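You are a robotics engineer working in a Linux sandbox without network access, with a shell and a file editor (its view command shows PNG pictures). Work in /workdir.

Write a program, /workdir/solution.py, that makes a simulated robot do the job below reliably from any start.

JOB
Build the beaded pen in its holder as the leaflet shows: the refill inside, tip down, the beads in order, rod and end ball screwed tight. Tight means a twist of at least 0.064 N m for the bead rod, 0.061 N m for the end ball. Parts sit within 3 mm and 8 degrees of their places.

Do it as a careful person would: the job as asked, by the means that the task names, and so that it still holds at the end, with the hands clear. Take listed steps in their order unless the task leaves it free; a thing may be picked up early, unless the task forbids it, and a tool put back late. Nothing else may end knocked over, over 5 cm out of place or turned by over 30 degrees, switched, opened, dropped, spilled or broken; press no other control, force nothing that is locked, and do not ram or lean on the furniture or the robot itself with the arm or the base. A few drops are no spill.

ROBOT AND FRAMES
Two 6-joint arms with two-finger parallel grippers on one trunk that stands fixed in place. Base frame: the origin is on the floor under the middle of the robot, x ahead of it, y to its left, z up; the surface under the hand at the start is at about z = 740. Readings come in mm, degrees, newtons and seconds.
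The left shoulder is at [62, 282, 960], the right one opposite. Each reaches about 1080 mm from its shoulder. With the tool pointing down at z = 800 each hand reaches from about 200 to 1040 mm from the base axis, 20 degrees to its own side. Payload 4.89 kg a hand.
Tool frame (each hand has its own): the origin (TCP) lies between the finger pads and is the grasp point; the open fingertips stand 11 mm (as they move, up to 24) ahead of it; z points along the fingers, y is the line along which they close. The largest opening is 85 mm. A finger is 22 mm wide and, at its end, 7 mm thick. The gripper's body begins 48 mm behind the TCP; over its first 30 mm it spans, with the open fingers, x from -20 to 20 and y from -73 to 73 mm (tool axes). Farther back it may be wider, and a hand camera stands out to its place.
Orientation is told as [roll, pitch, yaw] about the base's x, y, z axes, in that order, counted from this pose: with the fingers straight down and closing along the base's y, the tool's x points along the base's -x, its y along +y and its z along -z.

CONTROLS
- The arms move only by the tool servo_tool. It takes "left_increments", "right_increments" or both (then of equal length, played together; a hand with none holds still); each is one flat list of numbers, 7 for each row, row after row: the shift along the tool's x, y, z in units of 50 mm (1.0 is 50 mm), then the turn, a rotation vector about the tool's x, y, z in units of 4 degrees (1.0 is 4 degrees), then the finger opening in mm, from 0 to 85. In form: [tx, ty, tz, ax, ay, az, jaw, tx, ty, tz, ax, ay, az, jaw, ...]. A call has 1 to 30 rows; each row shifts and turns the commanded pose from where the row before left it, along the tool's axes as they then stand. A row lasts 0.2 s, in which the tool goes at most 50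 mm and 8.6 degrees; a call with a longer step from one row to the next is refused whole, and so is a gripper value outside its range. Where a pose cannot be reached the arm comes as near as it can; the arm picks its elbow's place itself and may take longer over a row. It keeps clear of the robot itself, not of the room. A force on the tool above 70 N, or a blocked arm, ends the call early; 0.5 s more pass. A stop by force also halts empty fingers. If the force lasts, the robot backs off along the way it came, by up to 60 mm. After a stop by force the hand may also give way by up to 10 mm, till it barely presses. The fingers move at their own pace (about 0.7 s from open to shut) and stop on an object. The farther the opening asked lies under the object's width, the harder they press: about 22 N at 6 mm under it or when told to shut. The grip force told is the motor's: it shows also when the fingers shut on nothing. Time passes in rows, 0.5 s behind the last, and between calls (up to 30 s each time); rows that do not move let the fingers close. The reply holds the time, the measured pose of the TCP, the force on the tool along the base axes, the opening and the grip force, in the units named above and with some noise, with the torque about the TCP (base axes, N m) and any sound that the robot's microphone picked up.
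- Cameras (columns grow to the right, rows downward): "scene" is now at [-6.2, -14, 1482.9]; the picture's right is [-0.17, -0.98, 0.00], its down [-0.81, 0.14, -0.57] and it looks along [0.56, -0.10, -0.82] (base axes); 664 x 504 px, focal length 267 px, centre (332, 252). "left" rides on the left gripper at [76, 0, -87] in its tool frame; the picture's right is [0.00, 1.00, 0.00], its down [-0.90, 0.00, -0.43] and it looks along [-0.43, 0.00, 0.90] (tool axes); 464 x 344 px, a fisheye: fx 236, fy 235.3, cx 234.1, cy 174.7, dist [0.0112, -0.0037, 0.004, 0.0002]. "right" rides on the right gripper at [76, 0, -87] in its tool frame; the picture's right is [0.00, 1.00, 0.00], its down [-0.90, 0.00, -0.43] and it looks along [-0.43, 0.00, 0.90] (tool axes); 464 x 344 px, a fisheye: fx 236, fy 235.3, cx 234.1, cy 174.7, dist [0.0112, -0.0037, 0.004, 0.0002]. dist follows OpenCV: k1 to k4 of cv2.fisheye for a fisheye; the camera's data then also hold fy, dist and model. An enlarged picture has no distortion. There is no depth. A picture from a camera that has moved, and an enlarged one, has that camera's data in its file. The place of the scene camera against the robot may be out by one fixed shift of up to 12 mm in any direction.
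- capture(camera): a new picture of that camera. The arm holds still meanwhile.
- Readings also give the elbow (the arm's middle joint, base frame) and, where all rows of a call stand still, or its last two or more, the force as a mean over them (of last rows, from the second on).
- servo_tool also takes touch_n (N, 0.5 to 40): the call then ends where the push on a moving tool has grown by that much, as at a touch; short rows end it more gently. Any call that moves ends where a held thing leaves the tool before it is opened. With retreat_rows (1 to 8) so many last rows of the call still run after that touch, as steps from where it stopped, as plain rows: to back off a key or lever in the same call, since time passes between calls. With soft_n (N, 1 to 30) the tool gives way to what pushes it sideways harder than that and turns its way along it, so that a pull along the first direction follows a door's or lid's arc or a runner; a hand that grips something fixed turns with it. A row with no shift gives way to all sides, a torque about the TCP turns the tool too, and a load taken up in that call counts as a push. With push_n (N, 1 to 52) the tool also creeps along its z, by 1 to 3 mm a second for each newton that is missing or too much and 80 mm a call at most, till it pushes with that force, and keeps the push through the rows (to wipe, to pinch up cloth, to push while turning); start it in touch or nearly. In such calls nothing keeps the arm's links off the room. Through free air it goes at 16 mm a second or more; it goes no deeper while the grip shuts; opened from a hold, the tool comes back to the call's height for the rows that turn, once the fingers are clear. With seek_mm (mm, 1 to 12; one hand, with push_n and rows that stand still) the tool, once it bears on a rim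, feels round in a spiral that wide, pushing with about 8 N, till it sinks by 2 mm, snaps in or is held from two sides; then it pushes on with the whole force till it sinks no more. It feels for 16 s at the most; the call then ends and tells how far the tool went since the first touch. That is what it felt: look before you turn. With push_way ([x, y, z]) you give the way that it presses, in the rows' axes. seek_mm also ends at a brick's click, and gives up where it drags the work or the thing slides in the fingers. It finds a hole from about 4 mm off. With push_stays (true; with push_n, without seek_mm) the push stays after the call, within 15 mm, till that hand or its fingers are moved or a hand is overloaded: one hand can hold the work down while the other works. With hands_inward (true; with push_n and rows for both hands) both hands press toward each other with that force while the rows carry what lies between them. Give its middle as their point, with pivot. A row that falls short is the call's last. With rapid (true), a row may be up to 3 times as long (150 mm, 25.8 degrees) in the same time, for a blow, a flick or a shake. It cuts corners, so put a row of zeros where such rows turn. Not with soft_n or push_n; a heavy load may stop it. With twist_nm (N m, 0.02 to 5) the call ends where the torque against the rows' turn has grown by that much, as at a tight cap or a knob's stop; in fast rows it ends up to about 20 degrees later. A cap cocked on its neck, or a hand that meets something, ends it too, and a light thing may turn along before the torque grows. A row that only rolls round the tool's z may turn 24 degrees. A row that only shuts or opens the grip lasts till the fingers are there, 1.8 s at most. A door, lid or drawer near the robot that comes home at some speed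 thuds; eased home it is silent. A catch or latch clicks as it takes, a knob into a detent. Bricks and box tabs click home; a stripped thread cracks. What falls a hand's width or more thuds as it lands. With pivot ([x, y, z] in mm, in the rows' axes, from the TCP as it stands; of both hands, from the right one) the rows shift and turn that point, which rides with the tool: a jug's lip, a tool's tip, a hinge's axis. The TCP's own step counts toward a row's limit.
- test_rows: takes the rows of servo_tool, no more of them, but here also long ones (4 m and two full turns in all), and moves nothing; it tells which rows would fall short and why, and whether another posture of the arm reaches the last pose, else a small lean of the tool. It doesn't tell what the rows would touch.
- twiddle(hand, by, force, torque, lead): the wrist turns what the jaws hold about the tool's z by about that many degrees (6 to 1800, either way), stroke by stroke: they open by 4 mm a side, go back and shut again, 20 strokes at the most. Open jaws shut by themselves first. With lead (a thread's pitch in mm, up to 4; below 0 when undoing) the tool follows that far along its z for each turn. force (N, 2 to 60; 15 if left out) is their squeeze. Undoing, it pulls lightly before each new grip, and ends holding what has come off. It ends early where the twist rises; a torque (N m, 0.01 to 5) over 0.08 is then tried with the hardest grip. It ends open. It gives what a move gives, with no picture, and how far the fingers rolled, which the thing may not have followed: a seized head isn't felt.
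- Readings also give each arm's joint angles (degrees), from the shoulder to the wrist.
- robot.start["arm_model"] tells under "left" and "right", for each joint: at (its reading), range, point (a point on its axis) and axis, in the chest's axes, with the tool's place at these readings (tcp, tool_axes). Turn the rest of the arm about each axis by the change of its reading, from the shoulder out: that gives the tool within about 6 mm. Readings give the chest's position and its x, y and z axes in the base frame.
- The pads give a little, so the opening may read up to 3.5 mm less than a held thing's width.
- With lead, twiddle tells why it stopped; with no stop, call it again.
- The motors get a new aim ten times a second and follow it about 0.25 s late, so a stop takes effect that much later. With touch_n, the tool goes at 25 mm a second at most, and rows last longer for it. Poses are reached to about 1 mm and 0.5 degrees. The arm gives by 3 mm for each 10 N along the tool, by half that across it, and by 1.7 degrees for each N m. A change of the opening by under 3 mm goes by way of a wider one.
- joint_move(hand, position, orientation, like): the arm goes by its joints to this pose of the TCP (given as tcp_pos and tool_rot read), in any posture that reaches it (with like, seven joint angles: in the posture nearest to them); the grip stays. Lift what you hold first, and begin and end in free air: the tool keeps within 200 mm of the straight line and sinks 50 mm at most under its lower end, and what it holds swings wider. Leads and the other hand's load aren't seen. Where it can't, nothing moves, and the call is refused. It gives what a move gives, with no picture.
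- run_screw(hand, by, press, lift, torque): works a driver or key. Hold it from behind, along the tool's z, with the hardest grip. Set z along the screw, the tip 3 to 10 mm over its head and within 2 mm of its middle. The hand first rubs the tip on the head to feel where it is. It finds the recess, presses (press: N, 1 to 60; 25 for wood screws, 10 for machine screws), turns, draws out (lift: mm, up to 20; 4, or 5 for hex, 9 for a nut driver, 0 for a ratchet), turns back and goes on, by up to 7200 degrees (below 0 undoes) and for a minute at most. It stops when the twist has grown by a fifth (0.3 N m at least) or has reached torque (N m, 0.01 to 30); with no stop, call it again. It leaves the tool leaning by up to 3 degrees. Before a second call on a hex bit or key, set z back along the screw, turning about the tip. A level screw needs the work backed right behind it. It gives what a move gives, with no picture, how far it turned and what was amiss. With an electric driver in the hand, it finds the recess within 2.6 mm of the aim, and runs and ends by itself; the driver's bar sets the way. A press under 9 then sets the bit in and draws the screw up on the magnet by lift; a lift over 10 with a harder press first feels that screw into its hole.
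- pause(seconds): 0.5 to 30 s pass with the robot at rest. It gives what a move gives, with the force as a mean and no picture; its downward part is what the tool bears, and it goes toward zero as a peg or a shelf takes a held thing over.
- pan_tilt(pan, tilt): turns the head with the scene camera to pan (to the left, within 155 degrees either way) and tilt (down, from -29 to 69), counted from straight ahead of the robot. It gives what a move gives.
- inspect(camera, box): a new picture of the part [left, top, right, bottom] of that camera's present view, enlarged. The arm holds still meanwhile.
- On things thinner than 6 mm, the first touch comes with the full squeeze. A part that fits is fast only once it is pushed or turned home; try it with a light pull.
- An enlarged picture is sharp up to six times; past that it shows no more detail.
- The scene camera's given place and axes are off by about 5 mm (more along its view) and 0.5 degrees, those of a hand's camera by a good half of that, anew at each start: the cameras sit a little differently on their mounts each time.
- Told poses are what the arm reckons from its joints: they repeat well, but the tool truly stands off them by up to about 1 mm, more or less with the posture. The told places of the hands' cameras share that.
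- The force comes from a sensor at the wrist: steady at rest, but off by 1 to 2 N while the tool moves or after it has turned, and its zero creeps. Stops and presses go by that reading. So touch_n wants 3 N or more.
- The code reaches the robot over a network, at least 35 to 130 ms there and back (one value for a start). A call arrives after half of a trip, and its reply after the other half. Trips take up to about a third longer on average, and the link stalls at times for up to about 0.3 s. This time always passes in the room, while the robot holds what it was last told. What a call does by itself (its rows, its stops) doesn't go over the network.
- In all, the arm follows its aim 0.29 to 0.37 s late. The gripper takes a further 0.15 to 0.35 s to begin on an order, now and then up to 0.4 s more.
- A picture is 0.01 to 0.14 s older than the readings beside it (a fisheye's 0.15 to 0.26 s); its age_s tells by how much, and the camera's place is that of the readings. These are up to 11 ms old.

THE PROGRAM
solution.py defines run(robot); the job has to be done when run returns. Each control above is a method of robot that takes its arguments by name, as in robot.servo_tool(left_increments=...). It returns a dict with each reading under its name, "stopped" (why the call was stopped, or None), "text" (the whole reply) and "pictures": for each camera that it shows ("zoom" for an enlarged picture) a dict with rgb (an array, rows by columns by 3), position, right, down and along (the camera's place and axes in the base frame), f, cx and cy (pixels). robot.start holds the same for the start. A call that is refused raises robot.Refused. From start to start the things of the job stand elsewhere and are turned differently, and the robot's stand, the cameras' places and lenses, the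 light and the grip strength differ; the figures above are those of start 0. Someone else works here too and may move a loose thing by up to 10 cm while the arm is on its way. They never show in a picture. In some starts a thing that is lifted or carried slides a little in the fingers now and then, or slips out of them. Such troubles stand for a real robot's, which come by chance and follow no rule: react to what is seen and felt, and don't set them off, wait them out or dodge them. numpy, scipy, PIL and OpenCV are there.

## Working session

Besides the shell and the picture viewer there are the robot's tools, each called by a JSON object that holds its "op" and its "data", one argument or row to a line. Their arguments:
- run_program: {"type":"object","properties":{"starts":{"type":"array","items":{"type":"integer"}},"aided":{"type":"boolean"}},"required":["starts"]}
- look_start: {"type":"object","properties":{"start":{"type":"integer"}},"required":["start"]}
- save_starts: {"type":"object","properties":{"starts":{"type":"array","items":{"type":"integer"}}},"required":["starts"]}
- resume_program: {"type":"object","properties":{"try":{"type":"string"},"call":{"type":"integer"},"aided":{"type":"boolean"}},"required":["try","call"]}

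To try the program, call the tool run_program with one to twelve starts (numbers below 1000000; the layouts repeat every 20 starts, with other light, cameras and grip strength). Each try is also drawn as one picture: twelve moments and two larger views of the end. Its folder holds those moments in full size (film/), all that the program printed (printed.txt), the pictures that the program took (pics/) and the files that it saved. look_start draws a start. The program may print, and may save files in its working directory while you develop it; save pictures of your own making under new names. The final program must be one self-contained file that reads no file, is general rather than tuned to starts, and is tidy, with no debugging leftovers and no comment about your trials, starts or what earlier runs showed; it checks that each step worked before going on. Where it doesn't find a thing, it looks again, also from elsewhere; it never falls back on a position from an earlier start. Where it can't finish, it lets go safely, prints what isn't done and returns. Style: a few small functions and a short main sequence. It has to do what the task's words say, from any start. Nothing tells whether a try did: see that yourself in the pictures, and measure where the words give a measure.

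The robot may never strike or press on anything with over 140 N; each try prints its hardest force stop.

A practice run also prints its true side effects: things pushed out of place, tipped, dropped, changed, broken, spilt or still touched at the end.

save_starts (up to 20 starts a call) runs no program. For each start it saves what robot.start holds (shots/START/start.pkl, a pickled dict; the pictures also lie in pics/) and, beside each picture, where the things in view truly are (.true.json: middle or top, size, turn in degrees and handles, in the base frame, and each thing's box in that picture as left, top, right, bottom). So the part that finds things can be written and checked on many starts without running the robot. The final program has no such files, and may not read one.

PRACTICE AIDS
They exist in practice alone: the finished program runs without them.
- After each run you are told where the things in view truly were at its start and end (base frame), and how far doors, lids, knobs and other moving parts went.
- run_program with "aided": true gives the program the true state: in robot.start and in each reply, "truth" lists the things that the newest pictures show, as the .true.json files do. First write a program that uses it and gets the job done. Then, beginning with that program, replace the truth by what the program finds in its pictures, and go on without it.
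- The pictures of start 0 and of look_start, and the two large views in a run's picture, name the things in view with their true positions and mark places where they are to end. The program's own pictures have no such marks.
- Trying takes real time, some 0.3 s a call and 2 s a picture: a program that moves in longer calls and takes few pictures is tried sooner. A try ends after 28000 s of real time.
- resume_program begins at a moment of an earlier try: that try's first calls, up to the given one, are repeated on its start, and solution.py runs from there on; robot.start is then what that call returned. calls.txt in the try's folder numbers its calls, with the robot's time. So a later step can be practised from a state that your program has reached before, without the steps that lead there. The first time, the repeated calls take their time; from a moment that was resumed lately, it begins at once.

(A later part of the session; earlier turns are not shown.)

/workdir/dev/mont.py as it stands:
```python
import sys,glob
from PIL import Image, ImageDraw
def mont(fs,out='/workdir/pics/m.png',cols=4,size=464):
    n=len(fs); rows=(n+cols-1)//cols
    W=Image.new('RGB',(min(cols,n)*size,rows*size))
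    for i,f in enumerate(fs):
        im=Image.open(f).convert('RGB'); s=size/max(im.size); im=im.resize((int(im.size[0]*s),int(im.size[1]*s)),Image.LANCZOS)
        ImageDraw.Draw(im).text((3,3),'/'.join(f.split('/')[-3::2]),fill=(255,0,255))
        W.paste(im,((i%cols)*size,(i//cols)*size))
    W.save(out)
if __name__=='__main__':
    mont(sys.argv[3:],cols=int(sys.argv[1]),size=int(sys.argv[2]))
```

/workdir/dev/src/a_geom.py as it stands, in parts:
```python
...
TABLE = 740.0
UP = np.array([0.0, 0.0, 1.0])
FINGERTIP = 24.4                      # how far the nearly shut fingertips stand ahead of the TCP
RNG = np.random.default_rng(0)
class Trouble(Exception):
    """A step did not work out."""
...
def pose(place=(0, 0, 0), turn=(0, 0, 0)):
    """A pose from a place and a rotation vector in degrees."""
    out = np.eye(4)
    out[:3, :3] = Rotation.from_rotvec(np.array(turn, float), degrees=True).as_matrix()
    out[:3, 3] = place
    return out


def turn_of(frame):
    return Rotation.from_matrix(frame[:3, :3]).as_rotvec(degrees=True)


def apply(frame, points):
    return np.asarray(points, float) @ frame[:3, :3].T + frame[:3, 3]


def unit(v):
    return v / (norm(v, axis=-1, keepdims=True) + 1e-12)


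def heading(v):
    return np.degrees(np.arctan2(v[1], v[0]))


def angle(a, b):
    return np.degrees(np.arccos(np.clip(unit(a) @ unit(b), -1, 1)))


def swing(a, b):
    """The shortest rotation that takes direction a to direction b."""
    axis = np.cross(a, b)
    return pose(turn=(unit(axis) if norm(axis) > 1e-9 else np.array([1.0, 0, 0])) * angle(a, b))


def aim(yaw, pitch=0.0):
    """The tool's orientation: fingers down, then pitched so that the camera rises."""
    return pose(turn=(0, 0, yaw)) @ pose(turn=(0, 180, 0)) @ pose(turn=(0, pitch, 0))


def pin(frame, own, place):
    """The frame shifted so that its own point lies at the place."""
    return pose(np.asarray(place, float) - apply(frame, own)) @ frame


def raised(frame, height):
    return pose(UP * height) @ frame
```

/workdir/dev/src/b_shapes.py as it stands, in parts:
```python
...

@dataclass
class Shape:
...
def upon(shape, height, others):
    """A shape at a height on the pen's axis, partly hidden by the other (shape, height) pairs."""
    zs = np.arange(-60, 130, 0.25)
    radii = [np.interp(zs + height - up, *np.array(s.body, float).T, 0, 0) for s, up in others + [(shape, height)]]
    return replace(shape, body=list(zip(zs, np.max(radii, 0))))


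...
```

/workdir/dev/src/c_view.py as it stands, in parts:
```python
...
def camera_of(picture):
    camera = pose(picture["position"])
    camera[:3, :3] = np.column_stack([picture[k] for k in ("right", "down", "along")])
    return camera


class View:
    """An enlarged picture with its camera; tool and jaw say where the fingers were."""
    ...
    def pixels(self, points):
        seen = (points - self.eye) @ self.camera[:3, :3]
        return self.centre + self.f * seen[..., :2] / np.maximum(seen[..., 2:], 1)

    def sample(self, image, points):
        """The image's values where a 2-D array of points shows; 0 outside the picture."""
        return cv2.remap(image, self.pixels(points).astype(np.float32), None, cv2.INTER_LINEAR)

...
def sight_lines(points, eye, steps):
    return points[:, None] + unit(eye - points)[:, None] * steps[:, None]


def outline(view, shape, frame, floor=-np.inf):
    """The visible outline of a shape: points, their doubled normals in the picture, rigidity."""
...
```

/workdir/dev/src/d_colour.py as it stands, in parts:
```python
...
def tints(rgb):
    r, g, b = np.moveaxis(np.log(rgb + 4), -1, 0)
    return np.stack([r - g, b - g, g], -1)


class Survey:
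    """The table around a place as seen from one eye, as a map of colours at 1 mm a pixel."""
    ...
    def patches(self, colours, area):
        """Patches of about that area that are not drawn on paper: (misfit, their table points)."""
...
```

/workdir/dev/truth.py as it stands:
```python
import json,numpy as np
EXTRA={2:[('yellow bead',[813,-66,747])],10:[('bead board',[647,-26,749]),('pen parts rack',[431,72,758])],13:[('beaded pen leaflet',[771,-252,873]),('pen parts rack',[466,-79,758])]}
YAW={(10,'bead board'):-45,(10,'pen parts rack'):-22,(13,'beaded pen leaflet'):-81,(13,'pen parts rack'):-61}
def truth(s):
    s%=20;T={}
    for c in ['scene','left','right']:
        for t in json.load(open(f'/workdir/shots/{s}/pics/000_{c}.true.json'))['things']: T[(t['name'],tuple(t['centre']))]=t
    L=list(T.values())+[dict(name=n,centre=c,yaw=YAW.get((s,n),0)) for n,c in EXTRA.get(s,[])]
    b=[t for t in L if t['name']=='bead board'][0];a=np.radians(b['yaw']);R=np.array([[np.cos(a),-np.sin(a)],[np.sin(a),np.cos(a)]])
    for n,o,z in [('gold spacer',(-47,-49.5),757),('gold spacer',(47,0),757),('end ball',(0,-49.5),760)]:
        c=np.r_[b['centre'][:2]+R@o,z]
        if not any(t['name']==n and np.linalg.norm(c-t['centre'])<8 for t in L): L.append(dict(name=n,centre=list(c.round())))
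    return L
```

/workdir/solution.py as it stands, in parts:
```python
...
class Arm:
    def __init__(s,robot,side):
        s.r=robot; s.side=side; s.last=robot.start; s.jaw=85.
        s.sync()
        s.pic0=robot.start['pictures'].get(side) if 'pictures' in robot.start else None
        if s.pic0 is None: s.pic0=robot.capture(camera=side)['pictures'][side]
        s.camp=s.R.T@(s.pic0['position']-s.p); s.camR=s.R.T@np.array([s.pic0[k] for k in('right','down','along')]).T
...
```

```bash
cd /workdir; cat > dev/src/e_hand.py <<'E'

# ---------------------------------------------------------------- the arm

def yaw_of(tool):
    """The tool's yaw, in the range that the right wrist passes without meeting its stop."""
    middle = heading(tool[:3, 3] - RIGHT_SHOULDER) - 12
    return (heading(tool[:3, 1]) - 90 - middle + 180) % 360 - 180 + middle


def path(start, goal, stride=45.0):
    """Poses from start to goal, each a row's length from the last; start itself is left out."""
    spin = yaw_of(goal) - yaw_of(start)
    rest = turn_of(inv(start) @ pose(turn=-UP * spin) @ goal)
    shift = goal[:3, 3] - start[:3, 3]
    count = 1 + int(max(norm(shift) / stride, (abs(spin) + norm(rest)) / 8))
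    return [pin(pose(turn=UP * spin * t) @ start @ pose(turn=rest * t), (0, 0, 0), start[:3, 3] + shift * t)
            for t in np.arange(1, count + 1) / count]


class Hand:
    """One arm: goal is the pose its tool was last told, tool the one it reads."""

    def __init__(self, robot, side):
        self.robot, self.side, self.jaw, self.fix = robot, side, 85.0, np.eye(4)
        self.read(robot.start)
        self.lens = robot.start["pictures"][side]
        self.mount = inv(self.tool) @ camera_of(self.lens)

    def read(self, reply):
        turn = Rotation.from_euler("xyz", reply[f"{self.side}_tool_rot"], degrees=True).as_rotvec(degrees=True)
        self.goal = self.tool = pose(reply[f"{self.side}_tcp_pos"], turn) @ aim(0)
        self.width = reply[f"{self.side}_gripper_width"]
        return reply["stopped"]

    def rows(self, poses):
        steps = [inv(a) @ b for a, b in zip([self.goal] + poses, poses)]
        return {f"{self.side}_increments": [float(v) for s in steps for v in (*s[:3, 3] / 50, *turn_of(s) / 4, self.jaw)]}

    def move(self, *goals, jaw=None, stride=45.0, rest=1, **options):
        """Pass through the goals and rest for some rows; returns why it stopped short, or None."""
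        self.jaw = self.jaw if jaw is None else jaw
        poses = [self.goal]
        for goal in goals:
            poses += path(poses[-1], goal, stride)
        poses = poses[1:] + poses[-1:] * rest
        for n in range(0, len(poses), 30):
            rows = poses[n:n + 30]
            stopped = self.read(self.robot.servo_tool(**self.rows(rows), **options))
            if stopped:
                return stopped
            error = self.tool @ inv(rows[-1])
            if norm(self.tool[:3, 3] - rows[-1][:3, 3]) < 0.8 and norm(turn_of(error)) < 0.4:
                self.goal = rows[-1]
        return None

    def reach(self, *goals, **options):
        """Like move, but it must arrive."""
        stopped = self.move(*goals, **options)
        if stopped or (goals and norm(self.tool[:3, 3] - goals[-1][:3, 3]) > 5):
            raise Trouble(stopped or "the arm did not reach its goal")

    def look(self, point, radius):
        """An enlarged picture of what lies within the radius of a point."""
        x, y, z = seen = apply(inv(self.tool @ self.mount @ self.fix), point)
        off = np.arctan2(np.hypot(x, y), z)
        bent = off * (1 + np.dot(self.lens["dist"], off ** np.array([2, 4, 6, 8])))
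        middle = np.array([self.lens["cx"], self.lens["cy"]]) + self.lens["f"] * bent * unit(np.array([x, y]))
        half = int(np.clip(self.lens["f"] * radius / norm(seen), 38, 120))
        middle = middle.clip(half, np.array(self.lens["rgb"].shape[1::-1]) - half).astype(int)
        reply = self.robot.inspect(camera=self.side, box=[int(v) for v in (*middle - half, *middle + half)])
        return View(reply["pictures"]["zoom"], self.fix, self.tool, self.width)


def gripper(jaw):
    """Points on the outside of the fingers, the gripper's body, the wrist and the camera."""
    points = []
    for z, side in product((FINGERTIP, 18, 11, 3, -5, -12, -20, -28, -36, -48, -63, -78), (-1, 1)):
        thick, wide = np.interp(z, [-48, -35, -20, -11, 11, 18], [60, 50, 24, 13, 13, 7]), 11 + 3 * (z < -11) + 6 * (z < -40)
        ys = np.linspace(jaw / 2 * (z > -40), min(jaw / 2 + thick, 73), 3 + int(thick / 7))
        points += product(np.linspace(-wide, wide, 5), side * ys, [z])
    for z, a in product((-78, -110, -142, -175, -210, -250, -290), np.radians(np.arange(0, 360, 15))):
        points.append(np.interp(z, [-210, -142], [60, 42]) * np.array([np.cos(a), np.sin(a), 0]) + UP * z)
    points += product(np.arange(40, 101, 12), np.arange(-24, 25, 12), (-72, -95, -120))
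    return np.array(points)


# ---------------------------------------------------------------- what is in the way

def block(frame, top, size=(0, 0), radius=0.0):
    """An upright solid: a rectangle in the frame's xy, widened by a radius, up to a height."""
    return [*frame[:2, 3], *unit(frame[:2, 0]), size[0] / 2, size[1] / 2, radius, top]


def clearance(blocks, points):
    """How far the points keep from the blocks. Heights are known best, so they count fivefold."""
    x, y, c, s, long, wide, radius, top = np.array(blocks).T
    dx, dy = points[:, :1] - x, points[:, 1:2] - y
    aside = np.hypot((abs(c * dx + s * dy) - long).clip(0), (abs(c * dy - s * dx) - wide).clip(0)) - radius
    return np.maximum(aside - 1e-6, 5 * (points[:, 2:] - top)).min()


def roomiest(options, blocks, points, wanted):
    """Of (cost, tool pose) options, the best one once crowding is added to its cost."""
    best, least = None, np.inf
    for cost, tool in sorted(options, key=lambda option: option[0]):
        if cost >= least:
            break
        if abs(yaw_of(tool) - heading(tool[:3, 3] - RIGHT_SHOULDER) + 12) < 160:
            room = clearance(blocks, apply(tool, points))
            cost += 6 * max(1 - room / wanted, 0) ** 2
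            if room > 0.5 and cost < least:
                best, least = tool, cost
    if best is None:
        raise Trouble("there is no room for the hand")
    return best

E
python - <<'E'
p='/workdir/dev/src/a_geom.py';s=open(p).read()
s=s.replace('RNG = ','RIGHT_SHOULDER = np.array([60.0, -420.0, 960.0])\nRNG = ')
open(p,'w').write(s)
E
cat > dev/src/f_bench.py <<'E'

# ---------------------------------------------------------------- the parts

@dataclass
class Part:
    """Heights are along the part's own axis, but those of its foot are over the table."""
    name: str
    shape: Shape
    colours: tuple           # those of its patch in a survey, the main one first
    area: float              # of that patch
    mark: float              # the height of that patch
    kept: float              # its foot's height where it is laid out
    hold: float              # the height at which it is gripped
    width: float             # and its width there
    seat: float              # its foot's height in the finished pen
    enter: float             # how far it must overlap what takes it before it may be let go
    screwed: bool = False

    @property
    def length(self):
        return self.shape.body[-1][0]

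    @property
    def radius(self):
        return max(r for _, r in self.shape.body)


STEPS = [
    Part("barrel", BARREL, ("teal",), 400, 51, 6, 60, 13, 8, 42),
    Part("refill", REFILL, ("blue",), 45, 73, 6, 66, 5.6, 8, 45),
    Part("bead rod", ROD, ("brass",), 280, 14, 6, 60, 3, 79.5, 2.5, screwed=True),
    Part("pink bead", ROUND, ("pink",), 200, 7.35, 0, 7.35, 16.2, 105, 12),
    Part("first spacer", SPACER, ("gold", "brass", "yellow"), 90, 3, 14, 3, 13.1, 119.7, 8),
    Part("dotted bead", DOTTED, ("white", "grey"), 250, 11, 0, 8.1, 19, 125.7, 12),
    Part("second spacer", SPACER, ("gold", "brass", "yellow"), 90, 3, 14, 3, 13.1, 141.9, 8),
    Part("yellow bead", ROUND, ("yellow", "brass"), 200, 7.35, 0, 7.35, 16.2, 147.9, 10),
    Part("end ball", BALL, ("grey", "white"), 60, 5.4, 14, 5.4, 13, 162.6, 1, screwed=True)]


# ---------------------------------------------------------------- the workplace

class Bench:
    """What is known of the table and the pen, with the hand that works there."""

    def __init__(self, robot):
        self.robot, self.hand = robot, Hand(robot, "right")
        self.things, self.built, self.surveys = {}, [], 0
        self.holder = self.pen = self.map = None
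        self.table, self.facing = TABLE, 0.0

    def blocks(self, but=None):
        tall = self.built[-1].seat + self.built[-1].length if self.built else 0
        pen = [block(pose(apply(self.pen, UP * h)), self.table + h + 10, radius=8 + 2 * (h > 90))
               for h in np.arange(40, max(tall, 170 * (len(self.built) > 2)), 10)]
        return pen + [b for name, blocks in self.things.items() if name != but for b in blocks]

    def go(self, goal, jaw=None, load=()):
        """Rise until the way is free, cross over and sink to the goal."""
        hand, blocks = self.hand, self.blocks()
        points = np.vstack([gripper(max(hand.width, jaw or 0)), *load])
        for height in np.arange(max(hand.goal[2, 3], goal[2, 3]), 1200, 12):
            over = [raised(tool, height - tool[2, 3]) for tool in (hand.goal, goal)]
            way = path(*over, stride=10)
            if all(clearance(blocks, apply(tool, points)) > 15 for tool in way):
                break
        if over[0][2, 3] > hand.goal[2, 3] + 0.1:
            hand.reach(over[0], rest=0)
        hand.reach(over[1], goal, jaw=jaw, rest=2)

    def views(self, point, radius, near=70):
        """Two slanted pictures of a point, from sides about a right angle apart."""
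        hand, blocks, views, yaws = self.hand, self.blocks(), [], []
        while len(views) < 2:
            options = []
            for yaw, height, slant in product(self.facing + np.arange(-180, 180, 15), near + np.arange(0, 161, 40), (42, 28)):
                tool = pin(aim(yaw), (76 - (87 + height) * np.tan(np.radians(slant)), 0, height), point)
                sight = sight_lines(point[None], apply(tool, hand.mount[:3, 3]), np.arange(16, 200, 6))[0]
                apart = abs((yaw - yaws[0] + 180) % 360 - 180) if yaws else 90
                options.append((abs(apart - 90) / 20 + abs(yaw - self.facing) / 150 + (height - near) / 80
                                + (slant < 30) + 4 * (clearance(blocks, sight) < 3), tool))
            tool = roomiest(options, blocks, gripper(70), 30)
            self.go(tool, jaw=70)
            views.append(hand.look(point, radius))
            yaws.append(yaw_of(tool))
        return views

    def shows(self, views, point, part):
        """Whether the part's colour shows at the point in one of the views."""
        for view in views:
            spread = RNG.uniform(-1, 1, (1, 200, 2)) @ view.camera[:3, :2].T * min(part.radius * 0.65, 5)
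            tint = np.median(tints(view.sample(view.rgb, point + spread)[0]), 0) - self.map.wood
            if min(norm((tint - PALETTE[c])[:2]) for c in part.colours) < 0.28:
                return True
        return False


def head_survey(robot, around):
    """A survey through the head camera, from four enlarged pictures."""
    tiles = [robot.inspect(camera="scene", box=[x, y, x + 200, y + 150]) for x, y in product((137, 327), (107, 247))]
    return Survey([View(tile["pictures"]["zoom"]) for tile in tiles], around)


def survey(bench):
    """Map the table through the hand camera, each time from another place."""
    hand, centre = bench.hand, bench.holder[:3, 3]
    turn, aside = [(0, 0), (35, 130), (-35, -130), (90, 0), (-90, 0)][bench.surveys % 5]
    bench.surveys += 1
    frame = pose(centre, UP * bench.facing)
    bench.go(pin(aim(bench.facing + turn, -12), hand.mount[:3, 3], apply(frame, (-100, aside, 470))), jaw=85)
    frame = pose(apply(frame, (-20, aside, 0)), UP * (bench.facing + turn))
    bench.map = Survey([hand.look(apply(frame, (0, y, 0)), 235) for y in (-290, 290, 0)], centre)
    note_things(bench)


def note_things(bench):
    """Note the bead board, the rack and the loose parts of the last survey as obstacles."""
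    things, seen, table = bench.things, bench.map, bench.table
    for misfit, points in seen.patches(["slate"], 15000)[:1]:
        middle, size, turn = cv2.minAreaRect(np.float32(points))
        if min(size) > 110 and max(size) < 150:
            board = pose((*middle, 0), UP * turn)
            things["board"] = [block(board, table + 8, (138, 138))]
            things["pegs"] = [block(board @ pose((x, y, 0)), table + 29, radius=9) for x, y in product((-48, 0, 48), repeat=2)]
    for part in STEPS[len(bench.built):]:
        for points in sightings(bench, part)[:part.shape is not SPACER and part.shape is not BALL]:
            note_part(bench, part, pose(seen.spot(points, table + part.kept + part.mark) - UP * part.mark))


def note_part(bench, part, frame):
    """Note where a part is; the barrel and the rod in their rack also tell where that is."""
    things = bench.things
    things[part.name] = [block(pose(p), p[2] + 2 + r * norm(frame[:2, 2]), radius=r + 0.5) for z in np.arange(0, part.length + 3, 4)
                         for p, r in [(apply(frame, UP * z), np.interp(z, *np.array(part.shape.body).T))]]
    if part.shape in (BARREL, ROD) and frame[2, 2] > 0.95 and not bench.built[2:]:
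        bench.rack[part.shape is ROD] = frame[:3, 3]
    if len(bench.rack) == 2 and abs(norm(bench.rack[1] - bench.rack[0]) - 93) < 15:
        rack = pose((bench.rack[0] + bench.rack[1]) / 2, UP * heading(bench.rack[1] - bench.rack[0]))
        things["rack"] = [block(rack, bench.table + 6, (140, 44)), block(rack @ pose((-23, 0, 0)), bench.table + 36, (90, 38))]


def sightings(bench, part):
    """The patches of the last survey that may be the part, the likeliest first."""
    ranked = []
    for misfit, points in bench.map.patches(part.colours, part.area):
        spot = bench.map.spot(points, bench.table + part.kept + part.mark)
        on_pen = clearance([block(pose(bench.holder[:3, 3]), np.inf)], sight_lines(spot[None], bench.map.eye, np.arange(0, 200, 3))[0]) < 11
        on_peg = "pegs" in bench.things and clearance(bench.things["pegs"], spot[None] - UP * 50) < 0
        long = np.divide(*np.sqrt(np.linalg.eigvalsh(np.cov(points.T)) + 1)[::-1])
        if not (on_pen and bench.built):
            ranked.append((misfit + norm(spot - bench.holder[:3, 3]) / 300 + 1.5 * (on_peg != (part.kept > 10))
                           + np.log(long) * (part.length < 20), points))
    return [points for _, points in sorted(ranked, key=lambda entry: entry[0])]


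def set_up(bench):
    """Park the left arm, find the holder and the leaflet, calibrate the hand camera and survey."""
    robot, hand, left = bench.robot, bench.hand, Hand(bench.robot, "left")
    left.move(raised(left.goal, 1150 - left.goal[2, 3]), pin(aim(0), (0, 0, 0), (380, 520, 1200)))
    hand.reach(raised(hand.goal, 1150 - hand.goal[2, 3]))
    for aside in (None, (380, -560, 1200), (650, -500, 1250)):
        if aside:
            hand.move(pin(aim(0), (0, 0, 0), aside))
        seen = head_survey(robot, np.array([600.0, 0, 0]))
        for _, points in seen.patches(["brown"], 6000)[:2]:
            spot = seen.spot(points, TABLE + 18) - UP * 18
            try:
                leaflet = seen.leaflet(spot)
                bench.facing = heading(leaflet[:3, 1])
                calibrate(bench, spot)
            except Trouble:
                continue
            leaflet = pose(bench.holder[:3, 3] - spot) @ leaflet
            bench.things["leaflet"] = [block(leaflet @ pose((0, 100 + 9 * n, 0)), TABLE + 25 * (n + 1), (640, 200)) for n in range(11)]
            return survey(bench)
    raise Trouble("the holder was not found")


def calibrate(bench, spot):
    """Look at the holder's socket from many sides; that tells its place and the camera's mount."""
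    hand, top = bench.hand, UP * POST.middle
    hand.reach(raised(hand.goal, 1150 - hand.goal[2, 3]), pin(aim(bench.facing), (-30, 0, 356), spot + top),
               pin(aim(bench.facing), (-30, 0, 240), spot + top), jaw=85, rest=2)
    wide = hand.look(spot + top / 2, 85)
    post, match = locate([wide], POST, pose(spot), (28, 28, 0, 0, 0, 30))
    if match < 0.5:
        raise Trouble("that is not the holder")
    seen = []
    for yaw, pitch, own in ((0, 0, (0, 0, 150)), (-50, 0, (0, 0, 80)), (-50, 20, (30, 0, 100)), (0, 0, (40, 60, 80)),
                            (0, -20, (0, 0, 90)), (50, 0, (40, -60, 80)), (50, 0, (0, 0, 80))):
        hand.reach(pin(aim(bench.facing + yaw, pitch), own, apply(post, top)), rest=2)
        view = hand.look(apply(post, top), 28)
        frame, match = locate([view], POST, post, (8, 8, 0, 0, 0, 8))
        frame, match = locate([view], POST, frame, (3, 3, 4, 0, 0, 3))
        if match > 0.5:
            seen.append((view, view.pixels(apply(frame, top)), heading(frame[:3, 0]) - heading(post[:3, 0])))
    if len(seen) < 6:
        raise Trouble("the socket does not show well")

    def misses(x):
        for view, _, _ in seen:
            view.camera = view.told @ pose(x[3:6], x[6:])
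        return np.r_[np.ravel([view.pixels(x[:3]) - pixel for view, pixel, _ in seen]), x[3:6] / 3, x[6:] / 0.5,
                     x[2] - TABLE - POST.middle]

    x = least_squares(misses, np.r_[apply(post, top), np.zeros(6)], loss="soft_l1").x
    hand.fix = pose(x[3:6], x[6:])
    bench.holder = pose(x[:3] - top, UP * (heading(post[:3, 0]) + np.median([turn for _, _, turn in seen])))
    bench.pen, bench.table, bench.rack = bench.holder, bench.holder[2, 3], {}
    wide.camera = wide.told @ hand.fix
    plate, _ = locate([wide], PLATE, pose(x[:3] - top, UP * (bench.facing + 90)), (1, 1, 0, 0, 0, 35))
    bench.things["holder"] = [block(plate, bench.table, (4000, 4000)), block(plate, bench.table + 8.5, (102, 56)),
                              block(plate, x[2], radius=17)]

E
cat > dev/src/g_steps.py <<'E'

# ---------------------------------------------------------------- finding and picking a part

def postures(bench, part, points, standing):
    """How a part seen as that patch may rest: its marked point and the poses to try."""
    height = part.kept + part.mark if standing else np.interp(part.mark, *np.array(part.shape.body).T)
    spot = bench.map.spot(points, bench.table + height)
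    turns = [np.eye(4)] if standing else [pose(turn=UP * a) @ pose(turn=(0, 90, 0)) for a in range(0, 360, 20)]
    if not standing and part.length < 20:
        turns = [np.eye(4)] + turns[:9] * (not part.shape.balls)
    return spot, [pin(turn, UP * part.mark, spot) for turn in turns]


def examine(bench, part, points, standing):
    """Look closely at a patch; returns the part's pose, or None if it is not there."""
    spot, guesses = postures(bench, part, points, standing)
    long = part.length > 20
    middle = apply(guesses[0], UP * part.length * 0.6) if long and standing else spot
    views = bench.views(middle, (50 if standing else 95) if long else 30, near=110 if long else 70)
    shape, floor = replace(part.shape, middle=part.mark), -np.inf
    if long and standing:
        reach, floor = (8, 8, 2, 4, 4, 30 * (part.shape is BARREL)), bench.table + 37 * (part.shape is not ROD)
    elif standing and not part.shape.balls:
        reach = (8, 8, 10, 4, 4, 0)
    elif part.shape.balls:
        shape, reach = replace(part.shape, rings=[]), (8, 8, 10, 0, 0, 0)
    else:
        reach = (8, 8, 5, 8, 8, 14)
    frame, match = max((locate(views, shape, guess, reach, floor=floor) for guess in guesses), key=lambda fit: fit[1])
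    if match < 0.45 or not bench.shows(views, apply(frame, UP * part.mark), part):
        return None
    if part.shape.balls and not (part.shape is BALL and standing):
        frame, _ = locate(views, part.shape, bore(views, frame, part.shape)[0], (0.4, 0.4, 0.4, 5, 5, 5))
    return frame


def find(bench, part):
    """The part's pose. Where the last survey does not lead to it, the table is surveyed again."""
    for attempt in range(6):
        if attempt:
            survey(bench)
        for points, standing in product(sightings(bench, part)[:1 + attempt // 2 + (part.shape is SPACER)], (True, False)):
            if standing or attempt:
                frame = examine(bench, part, points, standing)
                if frame is not None:
                    note_part(bench, part, frame)
                    return frame
    raise Trouble("it is nowhere to be seen")


def upright(part, held):
    """The part's pose in the hand; one with two like ends is taken the way up that suits."""
    if part.length < 20 and not part.screwed and held[2, 2] > 0:
        return pin(held @ pose(turn=(180, 0, 0)), UP * part.hold, apply(held, UP * part.hold))
    return held


def grips(bench, part, frame):
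    """Ways to grip the part that let the hand stand it upright, each with a cost."""
    hexagonal = part.shape is BARREL and frame[2, 2] > 0.9
    first = heading(frame[:3, 1] if hexagonal else frame[:3, 2])
    for yaw, pitch in product(first + np.arange(0, 360, 60 if hexagonal else 10), (0, -12, -24, 12, 24, 36, 48, 60)):
        tool = aim(yaw, pitch)
        x, y, z = upright(part, inv(tool) @ frame)[:3, 2]
        lean = np.degrees(np.arctan2(x, -z))
        if abs(y) < 0.2 and -56 < lean < 40:
            cost = (abs((yaw - bench.facing + 180) % 360 - 180) / 200 + abs(pitch) / 40 + abs(y) * 6
                    + abs(lean) / (10 if part.screwed else 25))
            for aside, depth in product((0, -3.5, 3.5, -7, 7), (17, 18.5, 20, 21.5)):
                yield (cost + aside ** 2 / 25 + (depth - 17) ** 2 / 12,
                       pin(tool, (aside, 0, depth), apply(frame, UP * part.hold)))


def pick(bench, part, frame):
    """Grip the part and lift it; returns its pose in the hand."""
    hand, spot, jaw = bench.hand, apply(frame, UP * part.hold), part.width + 8
    blocks = [b for b in bench.blocks(but=part.name) if b not in bench.things.get("pegs", ()) or norm(b[:2] - spot[:2]) > 12]
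    grip = roomiest(grips(bench, part, frame), blocks, gripper(jaw), 8)
    bench.go(raised(grip, 35), jaw=jaw)
    view = hand.look(spot, 25)
    now, match = locate([view], part.shape, frame, (1.5, 1.5, 0, 0, 0, 0), floor=spot[2] - 25)
    if match < 0.3:
        raise Trouble("it is no longer where it was")
    grip = pose(now[:3, 3] - frame[:3, 3]) @ grip
    hand.reach(grip, touch_n=5)
    hand.reach(jaw=0, rest=3)
    if not part.width - 4 < hand.width < part.width + 3:
        raise Trouble("the fingers missed it")
    held = upright(part, inv(hand.tool) @ now)
    del bench.things[part.name]
    hand.reach(raised(hand.goal, 45 if part.length > 20 else 25), stride=15, rest=0)
    return pose((0, -apply(held, UP * part.hold)[1], 0)) @ held


# ---------------------------------------------------------------- putting it on the pen

def mouth(bench):
    """The shape that takes the next part, the height of its foot and the height of its top."""
    base = bench.built[0 if len(bench.built) < 3 else 2] if bench.built else None
    return (base.shape, base.seat, base.seat + base.length) if base else (POST, 0, POST.middle)


def measure_pen(bench, views, reach):
    """Fit the top of the pen, which leans a little in its socket; returns how well it fits."""
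    shape, foot, top = mouth(bench)
    shape = replace(upon(shape, foot, [(p.shape, p.seat) for p in bench.built]), middle=top - foot)
    for scale in (1, 0.3):
        frame, match = locate(views, shape, bench.pen @ pose(UP * foot), np.multiply(reach, scale), floor=bench.table + top - 30)
        if match > 0.3:
            tip = apply(frame, UP * shape.middle)
            bench.pen = pin(swing(UP, tip - apply(bench.holder, UP * 30)) @ bench.holder, UP * top, tip)
    return match


def measure_held(bench, part, held):
    """The part's pose in the hand as it is now; it may have slid."""
    hand = bench.hand
    view = hand.look(apply(hand.tool @ held, UP * part.length * 0.55), 45 if part.length > 20 else 20)
    shape = replace(part.shape, middle=part.hold)
    roll = 12 if part.shape is ROUND else 2
    frame, match = locate([view], shape, hand.tool @ held, (3, 0.6, 3, roll, 10, 2), axes=hand.tool)
    if match < 0.3:
        raise Trouble("it does not show in the fingers")
    return inv(hand.tool) @ frame, view


def over_pen(bench, part, held, height, yaw):
    """The tool's pose that holds the part on the pen's axis with its foot at that height."""
    tool = bench.pen @ pose(UP * height) @ inv(held)
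    spin = yaw - yaw_of(tool)
    if part.shape is BARREL:
        spin = round(spin / 60) * 60
    return bench.pen @ pose(UP * height, UP * spin) @ inv(held)


def insert(bench, part, held):
    """Carry the part to the pen, line it up and lower it until it is well engaged."""
    hand, top = bench.hand, mouth(bench)[2]
    lowest = max(part.seat + 4, top - 58) if part.length < 20 and not part.screwed else max(part.seat - 2, top - 57)
    options = [(abs(turn - 50 * part.screwed) / 100, over_pen(bench, part, held, top + 5, bench.facing + turn)) for turn in range(-120, 121, 20)]
    yaw = yaw_of(roomiest(options, bench.things["leaflet"], gripper(part.width), 60))
    load = [apply(held, UP * z) + (0, 0, part.radius) for z in np.linspace(0, part.length, 8)]
    bench.go(over_pen(bench, part, held, top + 14, yaw), load=load)
    for nudge in ((0, 0), (0, 0), (1.2, 0), (-1.2, 0), (0, 1), (0, -1), (2.4, 0), (-2.4, 0)):
        held, _ = measure_held(bench, part, held)
        shift = pose(apply(aim(yaw), (*nudge, 0)))
        hand.reach(shift @ over_pen(bench, part, held, top + 4, yaw))
        stopped = hand.move(shift @ over_pen(bench, part, held, lowest, yaw), touch_n=4)
        depth = top - apply(inv(bench.pen) @ hand.tool @ held, (0, 0, 0))[2]
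        if depth > part.enter:
            return held
        hand.reach(over_pen(bench, part, held, top + 14, yaw), stride=15, rest=2)
    raise Trouble("it does not go on")


def let_go(bench, part):
    hand = bench.hand
    hand.move(jaw=part.width + 8, rest=3)


def screw(bench, part, held):
    """Catch the thread, grip the part on its axis and turn it until the twist rises."""
    hand = bench.hand
    foot = apply(inv(bench.pen) @ hand.tool @ held, (0, 0, 0))[2]
    hand.reach(*[bench.pen @ pose(-UP * a / 300, -UP * a) @ inv(bench.pen) @ hand.goal for a in range(7, 155, 7)], touch_n=12)
    hand.move(jaw=22, rest=3)
    level = foot + (19 if part.shape is ROD else 1)
    hand.reach(bench.pen @ pose(UP * (level + FINGERTIP)) @ inv(pose(turn=turn_of(bench.holder))) @ aim(yaw_of(hand.tool)), touch_n=5)
    for _ in range(5):
        reply = bench.robot.twiddle(hand="right", by=1800, force=20, torque=0.1, lead=1.0 if part.shape is ROD else 0.5)
        stopped = hand.read(reply)
        hand.jaw = 22
        if stopped and "twist" in stopped:
            return
    raise Trouble("it does not come tight")


def check(bench, part):
    """Look whether the part sits in its place, and measure the pen anew."""
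    hand = bench.hand
    bench.built.append(part)
    top = max(mouth(bench)[2], part.seat + part.length)
    hand.reach(raised(hand.goal, max(bench.table + top + 35 - hand.goal[2, 3], 10)), rest=0)
    views = bench.views(apply(bench.pen, UP * (top + max(part.seat, top - 60)) / 2), 42, near=70)
    measure_pen(bench, views, (6, 6, 2, 0, 0, 0))
    shape = upon(part.shape, part.seat, [(p.shape, p.seat) for p in bench.built[:-1]])
    frame, match = locate(views, shape, bench.pen @ pose(UP * part.seat), (1, 1, 4, 1, 1, 0), floor=bench.table + 56)
    bench.shows(views, apply(frame, UP * part.mark), part)


def add(bench, part):
    held = insert(bench, part, pick(bench, part, find(bench, part)))
    if part.screwed:
        screw(bench, part, held)
    else:
        let_go(bench, part)
    check(bench, part)


def run(robot):
    bench = Bench(robot)
    try:
        set_up(bench)
        for part in STEPS:
            add(bench, part)
    except (Trouble, robot.Refused) as trouble:
        print("Not done:", ", ".join(part.name for part in STEPS[len(bench.built):]), "-", trouble)
E
cat > dev/debug.py <<'E'

# ==== DEV ONLY
import time as _time, pickle as _pickle, os as _os, sys as _sys
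from PIL import Image as _I, ImageDraw as _D
np.set_printoptions(precision=2, suppress=True, linewidth=200)
_S = dict(n=0, part='', calls=0, bench=None)
def _ov(view, shape, frame, floor, text, guess):
    im = _I.fromarray((255 * (view.rgb / 255) ** .75).astype(np.uint8)); D = _D.Draw(im)
    for fr, c in ((guess, (0, 90, 255)), (frame, (0, 255, 0))):
        for u, v in view.pixels(outline(view, shape, fr, floor)[0]): D.rectangle([u, v, u + (c[1] > 200), v + (c[1] > 200)], fill=c)
    D.text((3, 3), text, fill=(255, 0, 255)); return im
_locate = locate
def locate(views, shape, guess, reach, axes=np.eye(4), floor=-np.inf):
    f, m = _locate(views, shape, guess, reach, axes, floor)
    fr = _sys._getframe(1); who = fr.f_code.co_name
    while who.startswith('<'): fr = fr.f_back; who = fr.f_code.co_name
    _S['n'] += 1; mid = UP * shape.middle
    d = (apply(f, mid) - apply(guess, mid)) @ axes[:3, :3]; t = turn_of(f @ inv(guess)) @ axes[:3, :3]
    print(f"    fit{_S['n']} {who} m={m:.2f} at", apply(f, mid), 'tilt %.1f' % angle(f[:3, 2], UP), 'd', d, t.round(1))
    if who != 'calibrate' or m < .6:
        for i, v in enumerate(views): _ov(v, shape, f, floor, f"{_S['n']} {_S['part']} {who} {m:.2f}", guess).save(f"fit{_S['n']:03d}{'ab'[i%2]}_{who}.jpg", quality=88)
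    return f, m
_bore = bore
def bore(*a, **k):
    r = _bore(*a, **k); print('    bore', r[0][:3, 2], round(r[1], 2)); return r
_read = Hand.read
def _r(self, reply):
    s = _read(self, reply)
    ex = [l for l in reply['text'].split('\n') if l.startswith(('heard', 'fingers', 'strokes'))]
    if s or ex: print('    !', _S['calls'], s, ex, self.tool[:3, 3], 'F', reply[self.side + '_force'], 'w', self.width)
    return s
Hand.read = _r
_shows = Bench.shows
def _sh(self, views, point, part):
    r = _shows(self, views, point, part); o = []
    for view in views:
        spread = RNG.uniform(-1, 1, (1, 200, 2)) @ view.camera[:3, :2].T * min(part.radius * 0.65, 5)
        o.append((np.median(tints(view.sample(view.rgb, point + spread)[0]), 0) - self.map.wood)[:2])
    print('    tint', part.name, r, *o); return r
Bench.shows = _sh
_Sinit = Survey.__init__
_COL = np.array([(230,200,150),(190,160,110),(90,110,140),(0,0,0),(255,255,255),(200,200,200),(100,40,10),(255,120,0),(180,160,0),(255,255,0),(0,255,0),(0,200,200),(0,0,255),(255,0,150),(150,0,255)], np.uint8)
def _si(self, views, around):
    _Sinit(self, views, around); _S['n'] += 1
    _I.fromarray(_COL[self.labels].transpose(1, 0, 2)[::-1, ::-1]).save(f"fit{_S['n']:03d}_survey.png"); print('    survey', _S['n'], 'wood', self.wood)
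Survey.__init__ = _si
def _trace(name, after=None):
    f = globals()[name]
    def g(bench, *a, **k):
        _S['bench'] = bench
        if a and isinstance(a[0], Part): _S['part'] = a[0].name
        print(f"[{_S['calls']}] {name} {_S['part']}")
        if name in ('add', 'insert', 'screw', 'check', 'pick'):
            st = {k: v for k, v in vars(bench).items() if k not in ('robot', 'hand', 'map', 'built')}
            if hasattr(bench.map, 'labels'): bench.map.labels = bench.map.labels.astype(np.uint8)
            if name == 'add': _pickle.dump((st, len(bench.built), bench.hand.fix, bench.hand.mount, {k: v for k, v in bench.hand.lens.items()}, vars(bench.map)), __import__('gzip').open(f"state{_S['calls']:03d}.pkl.gz", 'wb'))
        try: r = f(bench, *a, **k)
        except Trouble as t: print(f"  TROUBLE in {name}: {t}"); raise
        if after: after(bench, r)
        return r
    globals()[name] = g
def _held(b, h):
    p = [s for s in STEPS if s.name == _S['part']][0]
    print('    tool', b.hand.tool[:3, 3], 'yaw %.0f' % yaw_of(b.hand.tool), 'tilt %.0f' % angle(-b.hand.tool[:3, 2], UP), 'w', b.hand.width, 'held', apply(h, UP * p.hold), h[:3, 2], 'foot', apply(inv(b.pen) @ b.hand.tool @ h, (0, 0, 0)))
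_trace('calibrate', lambda b, r: print('    holder', b.holder[:3, 3], heading(b.holder[:3, 0]).round(1), 'fix', b.hand.fix[:3, 3], turn_of(b.hand.fix), 'facing', b.facing))
_trace('survey'); _trace('add'); _trace('pick', _held); _trace('insert', _held); _trace('screw')
_trace('check', lambda b, r: print('    pen', apply(b.pen, UP * mouth(b)[2]), 'z0 %.2f' % (b.pen[2, 3] - b.table)))
class _Robot:
    def __init__(s, r): s._r = r; s.start = r.start; s.Refused = r.Refused
    def __getattr__(s, n):
        f = getattr(s._r, n)
        def g(**k):
            _S['calls'] += 1; r = f(**k); _S['t'] = r.get('time_s', _S.get('t')); return r
        return g
_run = run
def run(robot):
    _run(_Robot(robot)); print('END built', len(_S['bench'].built), 'calls', _S['calls'], 'time', _S['t'])
E
cat > dev/build.sh <<'E'
#!/bin/bash
cd /workdir
if [ "$1" = final ]; then cat dev/src/*.py > solution.py; else cat dev/src/*.py dev/debug.py $1 > solution.py; fi
python -c "import ast;ast.parse(open('solution.py').read())" && python -c "import solution" && wc -l solution.py
E
chmod +x dev/build.sh; sed -i 's/^@dataclass$/@dataclass(eq=False)/' dev/src/*.py; dev/build.sh
```

```text
969 solution.py
```

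{"op": "run_program", "data": {
  "starts": [0]
}}

```text
start 0: the program ran to its end; ended at 96 s after 71 calls; force stops 0; side effects: pen barrel is still touched; picture: runs/012_start0/film.png
truly, at the start (base frame, mm): pen barrel middle [405.0, 130.0, 785.0], turned -55.0 degrees; ink refill middle [432.0, 93.0, 785.0], turned -55.0 degrees; pink bead middle [567.0, -33.0, 747.0], turned 28.0 degrees; gold spacer middle [557.0, -190.0, 757.0], turned -26.0 degrees; dotted bead middle [579.0, 131.0, 748.0], turned 146.0 degrees; gold spacer middle [664.0, -185.0, 757.0], turned -26.0 degrees; yellow bead middle [742.0, -17.0, 747.0], turned -17.0 degrees; bead rod middle [458.0, 54.0, 790.0], turned -55.0 degrees; end ball middle [600.0, -210.0, 760.0], turned -26.0 degrees; purple bead middle [642.0, -230.0, 761.0], turned -26.0 degrees; green bead middle [579.0, -145.0, 761.0], turned -26.0 degrees; beaded pen leaflet middle [794.0, 142.0, 873.0], turned -48.0 degrees; bead board middle [621.0, -165.0, 749.0], turned -26.0 degrees; green tape middle [823.0, -372.0, 749.0], turned -155.0 degrees; pen parts rack middle [431.0, 93.0, 758.0], turned -55.0 degrees; eraser middle [876.0, -319.0, 748.0], turned -37.0 degrees
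truly, at the end (base frame, mm): pen barrel middle [600.0, 6.0, 846.0], turned -46.0 degrees; ink refill middle [432.0, 93.0, 785.0], turned -55.0 degrees; pink bead middle [567.0, -33.0, 747.0], turned 28.0 degrees; gold spacer middle [557.0, -190.0, 757.0], turned -26.0 degrees; dotted bead middle [579.0, 131.0, 748.0], turned 146.0 degrees; gold spacer middle [664.0, -185.0, 757.0], turned -26.0 degrees; yellow bead middle [742.0, -17.0, 747.0], turned -17.0 degrees; bead rod middle [458.0, 54.0, 790.0], turned -55.0 degrees; end ball middle [600.0, -210.0, 760.0], turned -26.0 degrees; green bead middle [579.0, -145.0, 761.0], turned -26.0 degrees; bead board middle [621.0, -165.0, 749.0], turned -26.0 degrees; beaded pen leaflet middle [794.0, 142.0, 873.0], turned -48.0 degrees; pen parts rack middle [431.0, 93.0, 758.0], turned -55.0 degrees; purple bead middle [642.0, -230.0, 761.0], turned -26.0 degrees; notepad middle [929.0, -266.0, 748.0], turned -49.0 degrees; eraser middle [876.0, -319.0, 748.0], turned -37.0 degrees
fit22 measure_held m=0.75 at [599.74   5.95 868.43] tilt 0.6 d [-0.06  0.23 -0.11] [-0.3 -0.9 -0. ]
    ! 46 stopped in row 1 (right hand): the force on the tool changed by as much as was asked; the commanded pose now lies on the row's line, as far along as the tool got [] [600.5   7.  860. ] F [-0.3, 0.0, -1.4] w 13.2
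    fit23 measure_held m=0.76 at [599.82   4.99 868.77] tilt 1.0 d [0.05 0.02 0.16] [ 0.1 -1.1 -0.4]
    ! 50 stopped in row 2 (right hand): the force on the tool changed by as much as was asked; the commanded pose now lies on the row's line, as far along as the tool got [] [600.3   6.5 855.7] F [0.2, -0.7, 0.1] w 12.9
    fit24 measure_held m=0.73 at [599.4    5.76 869.  ] tilt 1.9 d [ 0.36 -0.11 -0.47] [ 0.  -2.3 -0. ]
    ! 54 stopped in row 2 (right hand): the force on the tool changed by as much as was asked; the commanded pose now lies on the row's line, as far along as the tool got [] [602.3   8.4 837. ] F [0.2, 0.3, -1.1] w 12.9
    fit25 measure_held m=0.77 at [599.72   5.77 870.1 ] tilt 0.8 d [ 0.11  0.22 -0.64] [-0.2 -0.9  0. ]
    ! 58 stopped in row 2 (right hand): the force on the tool changed by as much as was asked; the commanded pose now lies on the row's line, as far along as the tool got [] [602.5   8.7 853.7] F [0.2, 0.5, -0.7] w 12.9
    fit26 measure_held m=0.70 at [599.59   5.83 868.59] tilt 0.0 d [ 0.39 -0.04  0.11] [ 0.1 -0.2  0.1]
    ! 62 stopped in row 2 (right hand): the force on the tool changed by as much as was asked; the commanded pose now lies on the row's line, as far along as the tool got [] [602.5   7.3 854.9] F [-0.5, 0.8, -0.6] w 12.9
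    fit27 measure_held m=0.69 at [599.78   5.71 868.55] tilt 1.6 d [-0.25 -0.3   0.41] [-0.2 -1.6 -0.1]
    ! 66 stopped in row 1 (right hand): the force on the tool changed by as much as was asked; the commanded pose now lies on the row's line, as far along as the tool got [] [601.4   7.5 861.3] F [0.4, 0.5, -0.3] w 12.9
    fit28 measure_held m=0.70 at [599.35   5.08 868.51] tilt 0.5 d [ 0.11  0.02 -0.16] [ 0.1 -0.6  0. ]
    ! 70 stopped in row 2 (right hand): the force on the tool changed by as much as was asked; the commanded pose now lies on the row's line, as far along as the tool got [] [603.9  10.6 855. ] F [0.7, 0.1, -0.9] w 12.9
  TROUBLE in insert: it does not go on
  TROUBLE in add: it does not go on
Not done: barrel, refill, bead rod, pink bead, first spacer, dotted bead, second spacer, yellow bead, end ball - it does not go on
END built 0 calls 71 time 96.1
```

```bash
cd /workdir; head -40 runs/012_start0/printed.txt | cut -c1-220; ls runs/012_start0 | tr '\n' ' '; sed -n 40,52p runs/012_start0/calls.txt
```

```text
    survey 1 wood [ 0.16 -0.44  5.1 ]
[6] calibrate 
    fit2 calibrate m=0.94 at [599.61   4.7  793.7 ] tilt 0.0 d [-1.4 -1.2  0. ] [ 0.   0.  11.6]
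    fit3 calibrate m=0.94 at [599.12   4.68 793.7 ] tilt 0.0 d [-0.49 -0.02  0.  ] [0.  0.  3.7]
    fit4 calibrate m=0.96 at [599.38   4.91 792.53] tilt 0.0 d [ 0.26  0.23 -1.17] [0.  0.  0.1]
    fit5 calibrate m=0.94 at [598.53   5.9  793.7 ] tilt 0.0 d [-1.08  1.2   0.  ] [0.  0.  2.4]
    fit6 calibrate m=0.97 at [598.77   5.91 793.15] tilt 0.0 d [ 0.24  0.01 -0.55] [0.  0.  0.1]
    fit7 calibrate m=0.86 at [598.25   6.27 793.7 ] tilt 0.0 d [-1.36  1.57  0.  ] [0. 0. 3.]
    fit8 calibrate m=0.90 at [598.27   6.11 794.84] tilt 0.0 d [ 0.02 -0.16  1.14] [0.  0.  0.7]
    fit9 calibrate m=0.76 at [599.23   4.94 793.7 ] tilt 0.0 d [-0.38  0.24 -0.  ] [0.  0.  3.4]
    fit10 calibrate m=0.82 at [599.26   5.14 793.16] tilt 0.0 d [ 0.04  0.2  -0.54] [ 0.   0.  -0.4]
    fit11 calibrate m=0.98 at [598.92   4.36 793.7 ] tilt 0.0 d [-0.69 -0.34 -0.  ] [0.  0.  2.8]
    fit12 calibrate m=0.98 at [598.93   4.36 793.7 ] tilt 0.0 d [ 0.01  0.   -0.  ] [0.  0.  0.1]
    fit13 calibrate m=0.97 at [600.43   4.03 793.7 ] tilt 0.0 d [ 0.82 -0.67  0.  ] [0.  0.  2.6]
    fit14 calibrate m=0.97 at [600.57   4.12 793.26] tilt 0.0 d [ 0.15  0.09 -0.44] [0.  0.  0.1]
    fit15 calibrate m=0.97 at [600.82   4.2  793.7 ] tilt 0.0 d [ 1.21 -0.5   0.  ] [0.  0.  2.6]
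    fit16 calibrate m=0.97 at [600.82   4.43 793.19] tilt 0.0 d [ 0.01  0.23 -0.51] [0.  0.  0.2]
    fit17 calibrate m=0.99 at [600.65   6.85 748.71] tilt 0.0 d [0.37 0.75 0.  ] [0.  0.  2.9]
    holder [600.28   6.09 740.71] 14.5 fix [ 0.44  1.86 -0.09] [-0.04 -0.01 -0.28] facing 41.99999999999999
[22] survey 
    survey 18 wood [ 0.12 -0.41  5.27]
[27] add barrel
    fit19 examine m=0.90 at [404.48 129.04 798.48] tilt 0.2 d [-4.66  1.58  0.77] [ 0.2 -0.1  6.6]
    tint barrel True [-0.52  0.21] [-0.45  0.14]
[32] pick barrel
    fit20 pick m=0.90 at [404.39 129.07 807.48] tilt 0.2 d [-0.07  0.06  0.  ] [0. 0. 0.]
    tool [404.1 129.  869.3] yaw 37 tilt 0 w 13.2 held [-0.03  0.   17.32] [ 0. -0. -1.] foot [-159.1   168.22   51.27]
[37] insert barrel
    fit21 measure_held m=0.73 at [600.26   5.64 867.83] tilt 2.3 d [-0.52 -0.36 -0.05] [ 0.2 -2.4 -0.3]
    ! 42 stopped in row 2 (right hand): the force on the tool changed by as much as was asked; the commanded pose now lies on the row's line, as far along as the tool got [] [601.3   7.1 854.6] F [-0.6, 0.4, -0.8] w 13.2
    fit22 measure_held m=0.75 at [599.74   5.95 868.43] tilt 0.6 d [-0.06  0.23 -0.11] [-0.3 -0.9 -0. ]
    ! 46 stopped in row 1 (right hand): the force on the tool changed by as much as was asked; the commanded pose now lies on the row's line, as far along as the tool got [] [600.5   7.  860. ] F [-0.3, 0.0, -1.4] w 13.2
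    fit23 measure_held m=0.76 at [599.82   4.99 868.77] tilt 1.0 d [0.05 0.02 0.16] [ 0.1 -1.1 -0.4]
    ! 50 stopped in row 2 (right hand): the force on the tool changed by as much as was asked; the commanded pose now lies on the row's line, as far along as the tool got [] [600.3   6.5 855.7] F [0.2, -0.7, 0.1] w 12.9
    fit24 measure_held m=0.73 at [599.4    5.76 869.  ] tilt 1.9 d [ 0.36 -0.11 -0.47] [ 0.  -2.3 -0. ]
    ! 54 stopped in row 2 (right hand): the force on the tool changed by as much as was asked; the commanded pose now lies on the row's line, as far along as the tool got [] [602.3   8.4 837. ] F [0.2, 0.3, -1.1] w 12.9
    fit25 measure_held m=0.77 at [599.72   5.77 870.1 ] tilt 0.8 d [ 0.11  0.22 -0.64] [-0.2 -0.9  0. ]
    ! 58 stopped in row 2 (right hand): the force on the tool changed by as much as was asked; the commanded pose now lies on the row's line, as far along as the tool got [] [602.5   8.7 853.7] F [0.2, 0.5, -0.7] w 12.9
    fit26 measure_held m=0.70 at [599.59   5.83 868.59] tilt 0.0 d [ 0.39 -0.04  0.11] [ 0.1 -0.2  0.1]
    ! 62 stopped in row 2 (right hand): the force on the tool changed by as much as was asked; the commanded pose now lies on the row's line, as far along as the tool got [] [602.5   7.3 854.9] F [-0.5, 0.8, -0.6] w 12.9
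calls.txt film film.png fit001_survey.png fit018_survey.png fit019a_examine.jpg fit019b_examine.jpg fit020a_pick.jpg fit021a_measure_held.jpg fit022a_measure_held.jpg fit023a_measure_held.jpg fit024a_measure_held.jpg fit025a_measure_held.jpg fit026a_measure_held.jpg fit027a_measure_held.jpg fit028a_measure_held.jpg pics printed.txt solution.py state027.pkl.gz 40 55.3 s inspect
41 56.9 s servo_tool
42 58.8 s servo_tool
43 60.5 s servo_tool
44 60.5 s inspect
45 62.1 s servo_tool
46 63.7 s servo_tool
47 65.2 s servo_tool
48 65.3 s inspect
49 66.8 s servo_tool
50 68.7 s servo_tool
51 70.4 s servo_tool
52 70.5 s inspect
```

```bash
cd /workdir; python dev/mont.py 3 464 runs/012_start0/fit020a* runs/012_start0/fit021a* runs/012_start0/fit018_survey.png
```

```text
(no output)
```

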